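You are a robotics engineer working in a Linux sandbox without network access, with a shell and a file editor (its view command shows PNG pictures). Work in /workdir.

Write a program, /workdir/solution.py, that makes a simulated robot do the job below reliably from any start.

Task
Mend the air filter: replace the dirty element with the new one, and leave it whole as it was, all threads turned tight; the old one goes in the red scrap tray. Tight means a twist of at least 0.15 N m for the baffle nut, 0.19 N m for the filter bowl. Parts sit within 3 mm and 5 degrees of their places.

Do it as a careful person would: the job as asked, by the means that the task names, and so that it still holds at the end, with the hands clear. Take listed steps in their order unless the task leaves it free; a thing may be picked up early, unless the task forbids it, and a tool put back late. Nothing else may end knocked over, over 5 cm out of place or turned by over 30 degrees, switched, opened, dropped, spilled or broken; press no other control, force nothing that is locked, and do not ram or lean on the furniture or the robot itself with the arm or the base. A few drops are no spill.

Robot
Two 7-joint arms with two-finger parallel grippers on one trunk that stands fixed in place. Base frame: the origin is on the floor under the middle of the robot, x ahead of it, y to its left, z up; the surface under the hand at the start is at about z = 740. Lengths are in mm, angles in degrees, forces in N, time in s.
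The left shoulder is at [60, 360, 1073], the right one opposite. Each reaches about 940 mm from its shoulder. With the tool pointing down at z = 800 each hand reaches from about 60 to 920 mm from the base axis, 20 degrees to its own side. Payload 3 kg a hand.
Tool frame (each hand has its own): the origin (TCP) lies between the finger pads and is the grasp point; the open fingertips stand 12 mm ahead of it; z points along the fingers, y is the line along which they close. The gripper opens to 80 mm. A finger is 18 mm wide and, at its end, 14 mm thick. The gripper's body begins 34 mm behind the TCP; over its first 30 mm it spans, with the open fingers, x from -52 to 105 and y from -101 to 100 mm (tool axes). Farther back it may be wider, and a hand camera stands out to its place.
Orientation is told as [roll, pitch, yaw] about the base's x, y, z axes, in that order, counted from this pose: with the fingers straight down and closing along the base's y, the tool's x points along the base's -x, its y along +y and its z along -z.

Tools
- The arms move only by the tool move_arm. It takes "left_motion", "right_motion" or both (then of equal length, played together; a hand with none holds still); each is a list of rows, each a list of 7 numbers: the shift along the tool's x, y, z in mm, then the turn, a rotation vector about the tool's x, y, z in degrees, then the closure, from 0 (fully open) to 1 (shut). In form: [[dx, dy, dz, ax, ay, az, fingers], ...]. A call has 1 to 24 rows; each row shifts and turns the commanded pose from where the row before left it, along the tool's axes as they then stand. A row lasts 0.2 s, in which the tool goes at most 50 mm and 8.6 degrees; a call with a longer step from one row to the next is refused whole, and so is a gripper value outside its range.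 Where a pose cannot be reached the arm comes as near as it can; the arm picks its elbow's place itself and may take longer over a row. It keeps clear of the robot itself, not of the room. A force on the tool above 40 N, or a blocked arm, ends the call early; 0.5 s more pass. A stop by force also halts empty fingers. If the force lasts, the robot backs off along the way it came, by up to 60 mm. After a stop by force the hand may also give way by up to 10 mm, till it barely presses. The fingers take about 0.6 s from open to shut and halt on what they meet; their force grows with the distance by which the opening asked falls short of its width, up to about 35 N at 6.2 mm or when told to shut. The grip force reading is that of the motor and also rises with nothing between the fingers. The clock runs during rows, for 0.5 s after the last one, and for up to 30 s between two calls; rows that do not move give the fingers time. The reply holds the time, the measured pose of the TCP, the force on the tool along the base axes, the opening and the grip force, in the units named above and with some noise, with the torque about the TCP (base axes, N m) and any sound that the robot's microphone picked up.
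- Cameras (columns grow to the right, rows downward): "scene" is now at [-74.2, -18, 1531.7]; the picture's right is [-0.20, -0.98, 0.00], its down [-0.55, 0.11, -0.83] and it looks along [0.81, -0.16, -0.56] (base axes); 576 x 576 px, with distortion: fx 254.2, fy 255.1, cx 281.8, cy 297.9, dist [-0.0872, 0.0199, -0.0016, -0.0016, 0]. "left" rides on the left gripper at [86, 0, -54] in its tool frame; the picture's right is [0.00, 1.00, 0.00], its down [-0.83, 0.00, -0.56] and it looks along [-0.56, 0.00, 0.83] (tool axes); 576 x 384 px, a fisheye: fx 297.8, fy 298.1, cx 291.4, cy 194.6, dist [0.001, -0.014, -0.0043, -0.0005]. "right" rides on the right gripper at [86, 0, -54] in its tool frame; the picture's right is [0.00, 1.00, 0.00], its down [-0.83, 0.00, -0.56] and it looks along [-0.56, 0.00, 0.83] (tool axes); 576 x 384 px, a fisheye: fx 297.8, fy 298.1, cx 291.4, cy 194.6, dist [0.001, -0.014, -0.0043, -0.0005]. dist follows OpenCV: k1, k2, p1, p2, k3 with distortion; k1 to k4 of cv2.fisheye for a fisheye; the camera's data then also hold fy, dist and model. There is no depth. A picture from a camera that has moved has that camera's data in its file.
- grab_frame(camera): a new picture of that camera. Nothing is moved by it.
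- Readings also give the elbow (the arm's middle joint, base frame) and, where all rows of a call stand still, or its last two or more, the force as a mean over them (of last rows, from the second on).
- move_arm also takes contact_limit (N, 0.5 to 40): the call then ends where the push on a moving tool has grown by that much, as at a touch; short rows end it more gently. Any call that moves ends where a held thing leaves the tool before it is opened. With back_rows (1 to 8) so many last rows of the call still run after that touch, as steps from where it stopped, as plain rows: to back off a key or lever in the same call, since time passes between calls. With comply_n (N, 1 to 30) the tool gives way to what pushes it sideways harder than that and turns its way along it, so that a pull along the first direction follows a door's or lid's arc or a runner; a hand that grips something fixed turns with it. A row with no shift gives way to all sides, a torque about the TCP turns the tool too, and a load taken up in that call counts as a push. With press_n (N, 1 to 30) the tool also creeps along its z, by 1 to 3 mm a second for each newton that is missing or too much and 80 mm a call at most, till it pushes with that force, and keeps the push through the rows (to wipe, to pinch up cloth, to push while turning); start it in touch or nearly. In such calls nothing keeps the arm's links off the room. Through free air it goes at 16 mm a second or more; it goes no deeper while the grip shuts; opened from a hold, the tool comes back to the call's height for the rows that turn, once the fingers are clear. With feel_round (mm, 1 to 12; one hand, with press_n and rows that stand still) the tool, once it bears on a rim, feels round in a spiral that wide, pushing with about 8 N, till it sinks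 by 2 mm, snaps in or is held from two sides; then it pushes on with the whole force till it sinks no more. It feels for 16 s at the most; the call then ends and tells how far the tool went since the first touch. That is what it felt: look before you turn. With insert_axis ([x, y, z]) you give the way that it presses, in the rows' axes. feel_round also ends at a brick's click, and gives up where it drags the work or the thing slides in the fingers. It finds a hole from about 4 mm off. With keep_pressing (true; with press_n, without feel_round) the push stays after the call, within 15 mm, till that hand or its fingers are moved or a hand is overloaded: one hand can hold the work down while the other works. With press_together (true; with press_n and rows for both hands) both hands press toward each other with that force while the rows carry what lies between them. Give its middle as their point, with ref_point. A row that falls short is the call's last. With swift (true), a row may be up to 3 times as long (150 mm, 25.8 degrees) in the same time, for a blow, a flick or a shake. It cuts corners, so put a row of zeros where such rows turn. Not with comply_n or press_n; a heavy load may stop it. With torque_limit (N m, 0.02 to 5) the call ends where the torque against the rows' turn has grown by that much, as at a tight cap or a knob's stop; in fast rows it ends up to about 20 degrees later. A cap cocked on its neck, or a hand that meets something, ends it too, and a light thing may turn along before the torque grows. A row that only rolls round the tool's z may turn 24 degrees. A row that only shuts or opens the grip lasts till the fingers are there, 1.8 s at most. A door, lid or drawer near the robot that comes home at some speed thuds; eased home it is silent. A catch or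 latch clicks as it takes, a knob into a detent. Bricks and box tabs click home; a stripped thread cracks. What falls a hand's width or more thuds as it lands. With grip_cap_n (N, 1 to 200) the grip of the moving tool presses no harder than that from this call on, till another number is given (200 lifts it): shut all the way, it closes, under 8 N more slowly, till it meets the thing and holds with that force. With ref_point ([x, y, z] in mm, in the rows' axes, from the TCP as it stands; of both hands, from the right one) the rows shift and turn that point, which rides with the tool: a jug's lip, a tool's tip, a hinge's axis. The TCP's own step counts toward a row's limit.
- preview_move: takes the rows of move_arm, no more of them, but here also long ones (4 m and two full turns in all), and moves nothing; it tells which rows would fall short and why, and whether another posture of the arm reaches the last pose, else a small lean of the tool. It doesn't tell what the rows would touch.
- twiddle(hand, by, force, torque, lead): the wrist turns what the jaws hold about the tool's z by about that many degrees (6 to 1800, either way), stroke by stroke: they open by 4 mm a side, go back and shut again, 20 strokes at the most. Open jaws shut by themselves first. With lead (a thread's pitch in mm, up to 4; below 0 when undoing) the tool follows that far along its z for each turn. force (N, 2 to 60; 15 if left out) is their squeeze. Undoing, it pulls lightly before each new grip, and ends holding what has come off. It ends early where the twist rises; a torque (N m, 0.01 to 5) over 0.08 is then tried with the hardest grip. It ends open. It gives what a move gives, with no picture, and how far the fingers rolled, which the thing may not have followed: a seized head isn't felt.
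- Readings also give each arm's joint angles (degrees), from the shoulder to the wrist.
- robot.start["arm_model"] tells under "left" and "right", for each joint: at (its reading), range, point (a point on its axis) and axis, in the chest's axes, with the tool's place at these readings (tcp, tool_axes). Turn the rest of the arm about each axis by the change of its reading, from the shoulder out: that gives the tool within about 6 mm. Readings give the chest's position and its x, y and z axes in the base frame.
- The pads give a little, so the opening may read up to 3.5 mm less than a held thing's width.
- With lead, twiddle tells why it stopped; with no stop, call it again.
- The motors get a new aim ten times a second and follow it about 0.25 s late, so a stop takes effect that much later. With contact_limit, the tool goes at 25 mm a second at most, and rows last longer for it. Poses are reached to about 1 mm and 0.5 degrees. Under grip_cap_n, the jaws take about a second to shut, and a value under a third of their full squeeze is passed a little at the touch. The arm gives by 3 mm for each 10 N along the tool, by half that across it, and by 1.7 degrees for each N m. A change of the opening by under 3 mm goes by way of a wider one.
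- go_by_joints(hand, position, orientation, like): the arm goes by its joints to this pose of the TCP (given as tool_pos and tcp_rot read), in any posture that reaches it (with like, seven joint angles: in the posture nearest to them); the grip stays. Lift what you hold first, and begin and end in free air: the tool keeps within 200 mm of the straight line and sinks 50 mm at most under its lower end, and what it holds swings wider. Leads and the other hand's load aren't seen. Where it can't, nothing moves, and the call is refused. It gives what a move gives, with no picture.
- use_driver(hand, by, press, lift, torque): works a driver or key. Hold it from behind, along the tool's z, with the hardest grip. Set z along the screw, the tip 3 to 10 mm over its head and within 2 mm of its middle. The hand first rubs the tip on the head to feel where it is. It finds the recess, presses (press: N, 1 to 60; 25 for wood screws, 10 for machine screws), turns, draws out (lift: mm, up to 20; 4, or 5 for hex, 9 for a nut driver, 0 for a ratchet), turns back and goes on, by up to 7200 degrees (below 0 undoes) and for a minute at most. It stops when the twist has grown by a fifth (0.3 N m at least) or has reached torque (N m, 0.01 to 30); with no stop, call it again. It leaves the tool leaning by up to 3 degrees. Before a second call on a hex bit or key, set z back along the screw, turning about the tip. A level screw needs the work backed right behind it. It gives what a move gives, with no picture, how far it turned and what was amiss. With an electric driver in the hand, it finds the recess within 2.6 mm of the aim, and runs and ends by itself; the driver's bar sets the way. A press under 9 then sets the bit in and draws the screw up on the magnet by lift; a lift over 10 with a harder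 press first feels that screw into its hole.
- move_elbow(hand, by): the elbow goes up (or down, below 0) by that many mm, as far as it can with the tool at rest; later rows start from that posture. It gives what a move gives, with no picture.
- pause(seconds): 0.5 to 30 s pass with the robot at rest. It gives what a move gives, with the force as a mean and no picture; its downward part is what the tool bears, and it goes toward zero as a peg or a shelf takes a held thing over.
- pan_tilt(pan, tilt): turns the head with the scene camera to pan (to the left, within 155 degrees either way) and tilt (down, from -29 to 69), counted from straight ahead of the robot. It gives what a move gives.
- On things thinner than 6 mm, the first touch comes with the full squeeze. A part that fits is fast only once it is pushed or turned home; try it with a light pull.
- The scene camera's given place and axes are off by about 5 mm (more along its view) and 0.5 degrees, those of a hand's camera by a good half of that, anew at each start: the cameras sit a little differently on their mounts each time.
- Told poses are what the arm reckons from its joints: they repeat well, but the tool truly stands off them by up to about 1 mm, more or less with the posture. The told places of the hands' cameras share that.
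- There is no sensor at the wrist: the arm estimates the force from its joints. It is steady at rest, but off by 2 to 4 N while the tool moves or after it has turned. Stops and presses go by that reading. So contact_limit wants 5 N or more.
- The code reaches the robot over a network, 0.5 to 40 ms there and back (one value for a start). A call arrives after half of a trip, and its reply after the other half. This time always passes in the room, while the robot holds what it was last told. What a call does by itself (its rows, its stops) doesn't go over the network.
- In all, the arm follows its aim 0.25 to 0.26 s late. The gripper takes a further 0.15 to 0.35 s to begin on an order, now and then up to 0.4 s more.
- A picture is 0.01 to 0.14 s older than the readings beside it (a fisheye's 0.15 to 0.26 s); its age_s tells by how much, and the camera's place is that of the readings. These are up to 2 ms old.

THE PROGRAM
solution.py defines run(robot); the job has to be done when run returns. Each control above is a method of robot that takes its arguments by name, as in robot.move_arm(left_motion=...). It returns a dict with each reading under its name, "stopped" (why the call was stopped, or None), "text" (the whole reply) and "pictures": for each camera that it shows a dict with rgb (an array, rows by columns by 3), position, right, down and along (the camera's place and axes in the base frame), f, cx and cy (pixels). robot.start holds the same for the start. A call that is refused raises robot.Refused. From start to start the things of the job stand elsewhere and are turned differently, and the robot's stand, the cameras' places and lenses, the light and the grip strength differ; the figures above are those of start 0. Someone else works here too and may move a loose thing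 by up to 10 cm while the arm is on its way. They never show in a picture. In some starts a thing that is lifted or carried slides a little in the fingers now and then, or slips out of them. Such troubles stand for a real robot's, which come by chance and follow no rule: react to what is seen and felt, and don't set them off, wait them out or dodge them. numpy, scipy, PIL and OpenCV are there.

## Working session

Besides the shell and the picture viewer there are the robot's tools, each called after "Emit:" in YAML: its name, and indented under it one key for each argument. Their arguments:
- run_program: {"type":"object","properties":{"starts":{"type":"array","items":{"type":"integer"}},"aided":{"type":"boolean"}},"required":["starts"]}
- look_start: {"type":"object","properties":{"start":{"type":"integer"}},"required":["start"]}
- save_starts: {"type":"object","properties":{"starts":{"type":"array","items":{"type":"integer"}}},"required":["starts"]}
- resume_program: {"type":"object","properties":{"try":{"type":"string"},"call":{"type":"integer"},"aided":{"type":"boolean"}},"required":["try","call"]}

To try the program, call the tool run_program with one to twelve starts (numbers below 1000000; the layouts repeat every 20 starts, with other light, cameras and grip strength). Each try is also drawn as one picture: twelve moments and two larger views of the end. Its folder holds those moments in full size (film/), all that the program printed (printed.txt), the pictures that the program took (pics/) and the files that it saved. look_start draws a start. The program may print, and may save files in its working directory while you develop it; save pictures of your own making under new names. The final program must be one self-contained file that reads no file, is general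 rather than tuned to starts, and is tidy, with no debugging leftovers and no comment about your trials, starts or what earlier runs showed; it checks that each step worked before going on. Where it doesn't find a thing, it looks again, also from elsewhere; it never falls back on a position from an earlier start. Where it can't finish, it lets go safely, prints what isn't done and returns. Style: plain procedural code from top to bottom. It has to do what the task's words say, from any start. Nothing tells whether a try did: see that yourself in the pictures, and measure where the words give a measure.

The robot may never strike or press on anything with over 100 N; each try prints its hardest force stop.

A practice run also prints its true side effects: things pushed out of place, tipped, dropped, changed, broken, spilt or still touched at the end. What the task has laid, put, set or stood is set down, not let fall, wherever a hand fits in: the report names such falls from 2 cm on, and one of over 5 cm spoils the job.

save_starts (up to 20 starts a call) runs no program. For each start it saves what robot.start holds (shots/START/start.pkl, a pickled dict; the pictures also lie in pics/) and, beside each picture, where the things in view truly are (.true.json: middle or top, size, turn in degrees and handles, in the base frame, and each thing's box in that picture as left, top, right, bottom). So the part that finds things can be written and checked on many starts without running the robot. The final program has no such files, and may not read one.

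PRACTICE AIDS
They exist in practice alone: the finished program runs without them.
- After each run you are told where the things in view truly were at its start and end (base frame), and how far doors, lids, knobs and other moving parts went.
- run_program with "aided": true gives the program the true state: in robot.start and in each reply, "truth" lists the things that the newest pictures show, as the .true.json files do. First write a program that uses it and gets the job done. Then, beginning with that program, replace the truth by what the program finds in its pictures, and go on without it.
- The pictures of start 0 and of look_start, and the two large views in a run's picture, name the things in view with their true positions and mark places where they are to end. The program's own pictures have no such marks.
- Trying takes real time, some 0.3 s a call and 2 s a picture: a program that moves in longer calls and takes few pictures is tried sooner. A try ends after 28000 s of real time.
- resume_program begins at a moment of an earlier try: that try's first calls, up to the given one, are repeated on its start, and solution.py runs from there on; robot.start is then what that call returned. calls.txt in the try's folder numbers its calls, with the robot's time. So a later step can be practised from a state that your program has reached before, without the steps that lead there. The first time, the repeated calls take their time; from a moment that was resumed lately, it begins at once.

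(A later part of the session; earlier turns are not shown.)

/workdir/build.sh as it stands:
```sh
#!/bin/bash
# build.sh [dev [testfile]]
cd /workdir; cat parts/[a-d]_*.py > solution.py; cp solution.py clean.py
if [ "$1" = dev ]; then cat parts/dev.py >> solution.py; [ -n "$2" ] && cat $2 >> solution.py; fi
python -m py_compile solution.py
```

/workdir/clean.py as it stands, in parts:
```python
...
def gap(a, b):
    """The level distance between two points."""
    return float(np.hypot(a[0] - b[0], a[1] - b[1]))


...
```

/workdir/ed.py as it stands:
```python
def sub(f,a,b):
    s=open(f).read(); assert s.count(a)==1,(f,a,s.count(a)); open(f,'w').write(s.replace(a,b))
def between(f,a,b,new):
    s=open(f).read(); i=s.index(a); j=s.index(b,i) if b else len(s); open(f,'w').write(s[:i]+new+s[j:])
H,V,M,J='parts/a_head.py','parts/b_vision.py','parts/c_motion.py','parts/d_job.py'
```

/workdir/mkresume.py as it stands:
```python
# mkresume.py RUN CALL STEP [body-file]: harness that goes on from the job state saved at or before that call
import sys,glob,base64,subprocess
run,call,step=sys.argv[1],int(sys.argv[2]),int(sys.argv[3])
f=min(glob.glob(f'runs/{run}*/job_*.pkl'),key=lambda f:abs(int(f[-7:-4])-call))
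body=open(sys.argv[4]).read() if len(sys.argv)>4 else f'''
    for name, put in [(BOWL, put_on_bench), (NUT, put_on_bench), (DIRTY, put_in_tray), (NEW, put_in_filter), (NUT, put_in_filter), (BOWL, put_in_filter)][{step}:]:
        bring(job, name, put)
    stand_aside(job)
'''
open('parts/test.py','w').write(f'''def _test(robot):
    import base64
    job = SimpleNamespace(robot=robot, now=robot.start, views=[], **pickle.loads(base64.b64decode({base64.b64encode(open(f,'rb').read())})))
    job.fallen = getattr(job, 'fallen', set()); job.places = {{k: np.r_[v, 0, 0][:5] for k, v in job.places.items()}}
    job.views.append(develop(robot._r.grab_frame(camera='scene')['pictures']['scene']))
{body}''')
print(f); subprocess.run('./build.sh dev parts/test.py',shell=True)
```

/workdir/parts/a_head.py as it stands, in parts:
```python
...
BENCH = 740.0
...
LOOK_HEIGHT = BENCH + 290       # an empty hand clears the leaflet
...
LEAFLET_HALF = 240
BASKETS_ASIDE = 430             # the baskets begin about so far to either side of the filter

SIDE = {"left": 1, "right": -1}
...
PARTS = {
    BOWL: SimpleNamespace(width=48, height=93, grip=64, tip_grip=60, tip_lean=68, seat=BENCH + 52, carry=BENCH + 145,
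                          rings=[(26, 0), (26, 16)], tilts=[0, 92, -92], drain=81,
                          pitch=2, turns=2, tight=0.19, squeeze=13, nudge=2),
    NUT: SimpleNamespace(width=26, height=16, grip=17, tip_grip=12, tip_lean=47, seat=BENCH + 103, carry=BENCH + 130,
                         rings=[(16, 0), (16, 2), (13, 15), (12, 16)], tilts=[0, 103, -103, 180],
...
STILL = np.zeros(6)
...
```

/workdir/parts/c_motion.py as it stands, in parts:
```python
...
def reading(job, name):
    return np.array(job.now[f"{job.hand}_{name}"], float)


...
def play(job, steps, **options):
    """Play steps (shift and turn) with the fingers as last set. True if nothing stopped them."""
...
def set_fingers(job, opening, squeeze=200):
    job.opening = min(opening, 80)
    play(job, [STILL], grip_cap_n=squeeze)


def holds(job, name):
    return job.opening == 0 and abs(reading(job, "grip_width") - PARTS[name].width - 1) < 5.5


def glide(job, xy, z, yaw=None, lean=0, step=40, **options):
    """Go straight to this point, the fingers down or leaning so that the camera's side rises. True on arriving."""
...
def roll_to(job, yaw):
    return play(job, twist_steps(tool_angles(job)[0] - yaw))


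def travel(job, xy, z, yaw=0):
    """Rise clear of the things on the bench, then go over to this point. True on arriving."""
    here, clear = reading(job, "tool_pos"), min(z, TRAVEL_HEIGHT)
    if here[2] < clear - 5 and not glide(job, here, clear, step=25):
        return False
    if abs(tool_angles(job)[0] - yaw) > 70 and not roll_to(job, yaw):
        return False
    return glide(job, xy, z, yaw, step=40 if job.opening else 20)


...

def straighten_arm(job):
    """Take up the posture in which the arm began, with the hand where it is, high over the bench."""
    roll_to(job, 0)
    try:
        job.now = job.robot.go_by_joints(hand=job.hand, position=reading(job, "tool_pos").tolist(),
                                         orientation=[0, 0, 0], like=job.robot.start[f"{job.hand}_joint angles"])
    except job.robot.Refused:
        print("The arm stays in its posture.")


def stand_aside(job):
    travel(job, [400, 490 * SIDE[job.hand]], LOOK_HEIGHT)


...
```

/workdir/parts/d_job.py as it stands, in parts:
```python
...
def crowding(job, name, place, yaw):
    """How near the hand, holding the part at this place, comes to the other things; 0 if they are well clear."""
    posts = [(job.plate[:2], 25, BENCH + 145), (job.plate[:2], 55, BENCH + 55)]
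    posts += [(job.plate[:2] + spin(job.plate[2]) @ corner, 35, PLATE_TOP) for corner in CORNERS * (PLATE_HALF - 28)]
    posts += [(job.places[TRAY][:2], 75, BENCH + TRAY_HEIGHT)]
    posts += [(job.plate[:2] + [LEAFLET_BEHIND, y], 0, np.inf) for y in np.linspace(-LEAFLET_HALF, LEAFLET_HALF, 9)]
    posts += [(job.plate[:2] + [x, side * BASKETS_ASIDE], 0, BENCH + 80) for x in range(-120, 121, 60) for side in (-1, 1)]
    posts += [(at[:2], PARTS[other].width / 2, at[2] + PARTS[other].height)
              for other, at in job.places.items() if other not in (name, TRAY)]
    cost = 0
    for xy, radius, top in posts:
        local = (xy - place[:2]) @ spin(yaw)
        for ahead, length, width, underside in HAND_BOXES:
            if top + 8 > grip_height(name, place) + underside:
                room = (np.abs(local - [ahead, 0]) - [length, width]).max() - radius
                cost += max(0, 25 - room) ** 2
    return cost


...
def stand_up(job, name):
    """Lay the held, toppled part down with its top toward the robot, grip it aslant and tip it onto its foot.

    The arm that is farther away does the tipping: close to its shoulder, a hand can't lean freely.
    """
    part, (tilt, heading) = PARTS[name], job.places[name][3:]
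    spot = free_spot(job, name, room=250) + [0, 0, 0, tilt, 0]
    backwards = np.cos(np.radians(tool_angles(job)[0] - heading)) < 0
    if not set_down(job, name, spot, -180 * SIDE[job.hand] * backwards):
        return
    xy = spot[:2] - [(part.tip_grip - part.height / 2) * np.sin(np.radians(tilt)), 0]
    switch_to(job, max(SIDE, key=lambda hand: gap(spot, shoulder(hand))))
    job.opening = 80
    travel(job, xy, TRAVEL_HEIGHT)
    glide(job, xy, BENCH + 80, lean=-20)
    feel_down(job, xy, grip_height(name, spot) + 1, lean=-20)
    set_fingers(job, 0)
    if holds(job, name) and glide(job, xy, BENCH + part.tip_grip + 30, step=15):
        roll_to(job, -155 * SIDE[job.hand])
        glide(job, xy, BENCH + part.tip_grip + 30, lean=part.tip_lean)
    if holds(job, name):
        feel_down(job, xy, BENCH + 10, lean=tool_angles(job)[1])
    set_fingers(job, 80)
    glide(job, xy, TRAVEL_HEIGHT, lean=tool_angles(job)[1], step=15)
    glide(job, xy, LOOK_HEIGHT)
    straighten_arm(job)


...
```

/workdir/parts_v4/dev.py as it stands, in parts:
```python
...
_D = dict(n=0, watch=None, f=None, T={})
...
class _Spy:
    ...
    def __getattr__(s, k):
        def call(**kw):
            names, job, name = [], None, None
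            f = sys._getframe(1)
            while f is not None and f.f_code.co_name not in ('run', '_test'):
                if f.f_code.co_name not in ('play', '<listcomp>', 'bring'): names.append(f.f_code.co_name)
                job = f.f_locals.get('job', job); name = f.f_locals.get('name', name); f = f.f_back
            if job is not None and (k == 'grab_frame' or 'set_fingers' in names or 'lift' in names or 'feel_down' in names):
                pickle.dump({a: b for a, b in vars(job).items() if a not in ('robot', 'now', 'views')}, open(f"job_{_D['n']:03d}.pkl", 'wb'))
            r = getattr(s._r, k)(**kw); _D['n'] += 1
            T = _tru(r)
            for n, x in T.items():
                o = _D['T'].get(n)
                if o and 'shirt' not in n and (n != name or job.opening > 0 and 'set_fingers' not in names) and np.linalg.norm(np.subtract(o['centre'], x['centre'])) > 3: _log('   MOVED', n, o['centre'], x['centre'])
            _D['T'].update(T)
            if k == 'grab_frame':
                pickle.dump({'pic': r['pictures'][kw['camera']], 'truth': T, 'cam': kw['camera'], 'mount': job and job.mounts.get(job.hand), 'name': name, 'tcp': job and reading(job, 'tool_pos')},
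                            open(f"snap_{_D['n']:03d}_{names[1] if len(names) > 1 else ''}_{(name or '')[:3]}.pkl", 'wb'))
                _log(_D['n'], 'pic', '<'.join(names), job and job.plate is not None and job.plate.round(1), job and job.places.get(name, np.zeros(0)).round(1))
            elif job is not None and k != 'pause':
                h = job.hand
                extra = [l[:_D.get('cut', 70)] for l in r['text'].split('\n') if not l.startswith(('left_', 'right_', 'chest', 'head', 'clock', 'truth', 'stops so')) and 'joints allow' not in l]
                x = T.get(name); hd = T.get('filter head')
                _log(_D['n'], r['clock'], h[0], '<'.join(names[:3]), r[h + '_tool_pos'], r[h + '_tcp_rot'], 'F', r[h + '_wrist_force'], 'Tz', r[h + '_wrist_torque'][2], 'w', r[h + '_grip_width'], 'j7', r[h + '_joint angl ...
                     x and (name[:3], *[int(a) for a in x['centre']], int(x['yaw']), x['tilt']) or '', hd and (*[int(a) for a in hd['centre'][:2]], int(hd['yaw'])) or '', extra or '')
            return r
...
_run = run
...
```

Emit:
resume_program:
  try: "041_start101"
  call: 267
  aided: true

```text
start 101: the program ran to its end; ended at 480 s after 47 calls; force stops 0; side effects: none; picture: runs/045_start101/film.png
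truly, at the start (base frame, mm): new element middle [600.0, 409.0, 758.0], turned -154.0 degrees; baffle nut middle [653.0, 60.0, 851.0], turned -90.0 degrees; filter bowl middle [653.0, 60.0, 839.0], turned -90.0 degrees; dirty element middle [653.0, 60.0, 825.0], turned -90.0 degrees; red scrap tray top [665.0, -178.0, 745.0], turned -123.0 degrees; white spares tray middle [638.0, 262.0, 747.0], turned -64.0 degrees; red scrap tray middle [665.0, -178.0, 752.0], turned -123.0 degrees; filter head middle [653.0, 60.0, 795.0], turned -90.0 degrees; orange t-shirt middle [652.0, 591.0, 780.0], its own corners (two of the hem, then the upper outer ends) [[696.0, 532.0, 745.0], [648.0, 568.0, 745.0], [659.0, 690.0, 745.0], [735.0, 552.0, 745.0]], the middle of its top edge [645.0, 616.0, 801.0], 17% lying open; shirt basket middle [650.0, 595.0, 765.0], turned -90.0 degrees
truly, at the end (base frame, mm): new element middle [360.0, 200.0, 753.0], turned -90.0 degrees; baffle nut middle [513.0, -100.0, 748.0], turned -101.0 degrees; filter bowl middle [494.0, 60.0, 786.0], turned -73.0 degrees; dirty element middle [665.0, -177.0, 763.0], turned -89.0 degrees; red scrap tray top [665.0, -178.0, 745.0], turned -123.0 degrees; filter head middle [653.0, 60.0, 795.0], turned -90.0 degrees; leaflet middle [887.0, 37.0, 873.0], turned -84.0 degrees; white spares tray middle [638.0, 263.0, 747.0], turned -64.0 degrees; red scrap tray middle [665.0, -178.0, 752.0], turned -123.0 degrees; blue t-shirt middle [652.0, -469.0, 780.0], its own corners (two of the hem, then the upper outer ends) [[696.0, -528.0, 745.0], [648.0, -492.0, 745.0], [659.0, -370.0, 745.0], [735.0, -508.0, 745.0]], the middle of its top edge [645.0, -444.0, 801.0], 17% lying open; shirt basket middle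 [650.0, -465.0, 765.0], turned -90.0 degrees
380 360 0 1 1 1 1 1 [-3, 18, -5, 165, -32, -3, 24] [-4, 36, 36, 98, -25, 54, 42]
350 300 -90 1 1 1 1 1 [-114, -23, 146, 160, 87, 13, -143] [-100, -58, 111, 95, 58, 70, -4]
330 360 40 1 1 1 1 1 [-84, -48, 117, 164, 102, 43, -24] [-102, -55, 113, 96, 55, 68, -3]
310 360 -120 1 0 0 0 1 [-55, -98, 90, 174, 90, 99, -169] [-96, -79, 93, 94, 79, 87, -10]
310 460 0 1 1 1 1 1 [-92, -72, 114, 166, 109, 66, -79] [-96, -78, 93, 94, 79, 86, -10]
320 100 0 1 1 1 1 1 [-39, -81, 110, 151, 103, 72, -10] [-96, -76, 94, 94, 77, 85, -10]
```

```bash
cd /workdir && cat > /tmp/e.py <<'EOF'
from ed import *
sub(H,'BASKETS_ASIDE = 430 ','BASKETS_ASIDE = 395 ')
sub(J,'''    posts += [(job.plate[:2] + [x, side * BASKETS_ASIDE], 0, BENCH + 80) for x in range(-120, 121, 60) for side in (-1, 1)]
''','''    posts += [(job.plate[:2] + [x, side * BASKETS_ASIDE], 0, BENCH + 70)
              for x in range(-120, 121, 30) for side in SIDE.values()]
''')
s=open(M).read(); i=s.index('def straighten_arm'); j=s.index('def stand_aside'); open(M,'w').write(s[:i]+s[j:])
sub(M,'def travel(job','''def straighten_arm(job):
    """Raise the hand high over the bench and take up the posture in which the arm began."""
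    if glide(job, reading(job, "tool_pos"), LOOK_HEIGHT, step=20) and roll_to(job, 0):
        with suppress(job.robot.Refused):
            job.now = job.robot.go_by_joints(hand=job.hand, position=reading(job, "tool_pos").tolist(),
                                             orientation=[0, 0, 0], like=job.robot.start[f"{job.hand}_joint angles"])


def travel(job''')
sub(M,'''    """Rise clear of the things on the bench, then go over to this point. True on arriving."""
''','''    """Rise clear of the things on the bench, untwist the arm if need be, and go to this point. True on arriving."""
    if abs(reading(job, "joint angles")[2]) > 100:
        straighten_arm(job)
''')
sub(J,'''    glide(job, xy, LOOK_HEIGHT)
    straighten_arm(job)''','''    straighten_arm(job)''')
EOF
PYTHONPATH=. python /tmp/e.py; python mkresume.py 042_start101 250 3 body.txt
```

```text
runs/042_start101/job_250.pkl
```

Emit:
resume_program:
  try: "041_start101"
  call: 267
  aided: true

```text
start 101: the program ran to its end; ended at 491 s after 52 calls; force stops 0; side effects: none; picture: runs/046_start101/film.png
truly, at the start (base frame, mm): new element middle [600.0, 409.0, 758.0], turned -154.0 degrees; baffle nut middle [653.0, 60.0, 851.0], turned -90.0 degrees; filter bowl middle [653.0, 60.0, 839.0], turned -90.0 degrees; dirty element middle [653.0, 60.0, 825.0], turned -90.0 degrees; red scrap tray top [665.0, -178.0, 745.0], turned -123.0 degrees; white spares tray middle [638.0, 262.0, 747.0], turned -64.0 degrees; red scrap tray middle [665.0, -178.0, 752.0], turned -123.0 degrees; filter head middle [653.0, 60.0, 795.0], turned -90.0 degrees; orange t-shirt middle [652.0, 591.0, 780.0], its own corners (two of the hem, then the upper outer ends) [[696.0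, 532.0, 745.0], [648.0, 568.0, 745.0], [659.0, 690.0, 745.0], [735.0, 552.0, 745.0]], the middle of its top edge [645.0, 616.0, 801.0], 17% lying open; shirt basket middle [650.0, 595.0, 765.0], turned -90.0 degrees
truly, at the end (base frame, mm): new element middle [360.0, 200.0, 753.0], turned -90.0 degrees; baffle nut middle [513.0, -100.0, 748.0], turned -101.0 degrees; filter bowl middle [494.0, 60.0, 786.0], turned -73.0 degrees; dirty element middle [665.0, -177.0, 763.0], turned -89.0 degrees; red scrap tray top [665.0, -178.0, 745.0], turned -123.0 degrees; filter head middle [653.0, 60.0, 795.0], turned -90.0 degrees; leaflet middle [887.0, 37.0, 873.0], turned -84.0 degrees; white spares tray middle [638.0, 263.0, 747.0], turned -64.0 degrees; red scrap tray middle [665.0, -178.0, 752.0], turned -123.0 degrees; blue t-shirt middle [652.0, -469.0, 780.0], its own corners (two of the hem, then the upper outer ends) [[696.0, -528.0, 745.0], [648.0, -492.0, 745.0], [659.0, -370.0, 745.0], [735.0, -508.0, 745.0]], the middle of its top edge [645.0, -444.0, 801.0], 17% lying open; shirt basket middle [650.0, -465.0, 765.0], turned -90.0 degrees
380 360 0 1 1 1 1 1 [-3, 18, -5, 165, -32, -3, 24] [-4, 36, 36, 98, -25, 54, 42]
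350 300 -90 1 1 1 1 1 [-114, -23, 146, 160, 87, 13, -143] [-100, -58, 111, 95, 58, 70, -4]
330 360 40 1 0 0 0 1 [46, -56, -63, 174, -60, 59, 80] [157, -52, -117, 96, -51, 65, 55]
310 360 -120 1 0 0 1 1 [-56, -98, 88, 174, 88, 99, -170] [-96, -80, 92, 94, 80, 88, -10]
310 460 0 1 1 1 1 1 [-92, -73, 114, 166, 110, 68, -79] [-96, -80, 92, 94, 80, 87, -10]
320 100 0 1 1 1 1 1 [-39, -80, 110, 151, 102, 72, -10] [-96, -76, 95, 94, 76, 84, -9]
```

```bash
cd /workdir && cat > /tmp/e.py <<'EOF'
from ed import *
sub(M,'"joint angles")[2]) > 100','"joint angles")[2]) > 55')
sub('parts/dev.py',"'j7', r[h + '_joint angles'][6],","'j7', r[h + '_joint angles'][6], 'j3', int(r[h + '_joint angles'][2]),")
EOF
PYTHONPATH=. python /tmp/e.py; python mkresume.py 042_start101 250 3 body.txt
```

```text
runs/042_start101/job_250.pkl
```

Emit:
resume_program:
  try: "041_start101"
  call: 267
  aided: true

```text
start 101: the program ran to its end; ended at 496 s after 53 calls; force stops 0; side effects: none; picture: runs/047_start101/film.png
truly, at the start (base frame, mm): new element middle [600.0, 409.0, 758.0], turned -154.0 degrees; baffle nut middle [653.0, 60.0, 851.0], turned -90.0 degrees; filter bowl middle [653.0, 60.0, 839.0], turned -90.0 degrees; dirty element middle [653.0, 60.0, 825.0], turned -90.0 degrees; red scrap tray top [665.0, -178.0, 745.0], turned -123.0 degrees; white spares tray middle [638.0, 262.0, 747.0], turned -64.0 degrees; red scrap tray middle [665.0, -178.0, 752.0], turned -123.0 degrees; filter head middle [653.0, 60.0, 795.0], turned -90.0 degrees; orange t-shirt middle [652.0, 591.0, 780.0], its own corners (two of the hem, then the upper outer ends) [[696.0, 532.0, 745.0], [648.0, 568.0, 745.0], [659.0, 690.0, 745.0], [735.0, 552.0,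 745.0]], the middle of its top edge [645.0, 616.0, 801.0], 17% lying open; shirt basket middle [650.0, 595.0, 765.0], turned -90.0 degrees
truly, at the end (base frame, mm): new element middle [360.0, 200.0, 753.0], turned -90.0 degrees; baffle nut middle [513.0, -100.0, 748.0], turned -101.0 degrees; filter bowl middle [494.0, 60.0, 786.0], turned -73.0 degrees; dirty element middle [665.0, -177.0, 763.0], turned -89.0 degrees; red scrap tray top [665.0, -178.0, 745.0], turned -123.0 degrees; filter head middle [653.0, 60.0, 795.0], turned -90.0 degrees; leaflet middle [887.0, 37.0, 873.0], turned -84.0 degrees; white spares tray middle [638.0, 263.0, 747.0], turned -64.0 degrees; red scrap tray middle [665.0, -178.0, 752.0], turned -123.0 degrees; blue t-shirt middle [652.0, -469.0, 780.0], its own corners (two of the hem, then the upper outer ends) [[696.0, -528.0, 745.0], [648.0, -492.0, 745.0], [659.0, -370.0, 745.0], [735.0, -508.0, 745.0]], the middle of its top edge [645.0, -444.0, 801.0], 17% lying open; shirt basket middle [650.0, -465.0, 765.0], turned -90.0 degrees
380 360 0 1 1 1 1 1 [-3, 18, -5, 165, -32, -3, 24] [-4, 36, 36, 98, -25, 54, 42]
350 300 -90 1 1 1 1 1 [-114, -23, 146, 160, 87, 13, -143] [-2, 35, 33, 99, -23, 53, 41]
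330 360 40 1 1 1 1 1 [-89, -43, 119, 164, 101, 37, -26] [2, 34, 29, 99, -20, 53, 39]
310 360 -120 1 0 0 1 1 [-56, -99, 88, 174, 88, 100, -170] [3, 33, 28, 99, -19, 52, 38]
310 460 0 1 1 1 1 1 [-105, -50, 116, 165, 103, 45, -85] [4, 33, 26, 99, -18, 52, 37]
320 100 0 1 1 1 1 1 [21, 21, 13, 155, -47, 6, 81] [-1, 35, 32, 99, -22, 53, 40]
```

```bash
cd /workdir && cat > parts/chaos.py <<'EOF'
def _test(robot):
    rng = np.random.default_rng(int(abs(robot.start['left_tool_pos'][0] * 10)))
    G = globals(); tr, br = travel, bring; st = dict(name=None)
    def bring2(job, name, put):
        st['name'] = name if rng.random() < 0.75 else None
        br(job, name, put)
    def travel2(job, xy, z, yaw=0):
        name = st['name']
        if name and holds(job, name):
            here = reading(job, 'tool_pos')[:2]; p = job.plate[:2]; d = rng.uniform(20, 100)
            out = gap(here, p) < 10
            if out or gap(xy, p) < 10:
                u = (np.array(xy[:2]) if out else here) - p; u /= np.linalg.norm(u)
                tr(job, p + u * (d + (-15 if out else 15)), z, yaw)
                st['name'] = None; job.opening = PARTS[name].width + 10
                glide(job, xy, z, step=20); set_fingers(job, 0); play(job, [STILL] * 5)
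                t = _D['T'][name]; print('DROP', _D['n'], name[:3], int(d), (np.array(t['centre']) - [*p, 740]).astype(int), 't', t['tilt'])
                return False
        return tr(job, xy, z, yaw)
    G.update(bring=bring2, travel=travel2, tighten=lambda job, name: None, print=lambda *a: str(a[0]).startswith('Looking') or __import__('builtins').print(*a))
    _run(robot)
EOF
./build.sh dev parts/chaos.py
```

```text
(no output)
```

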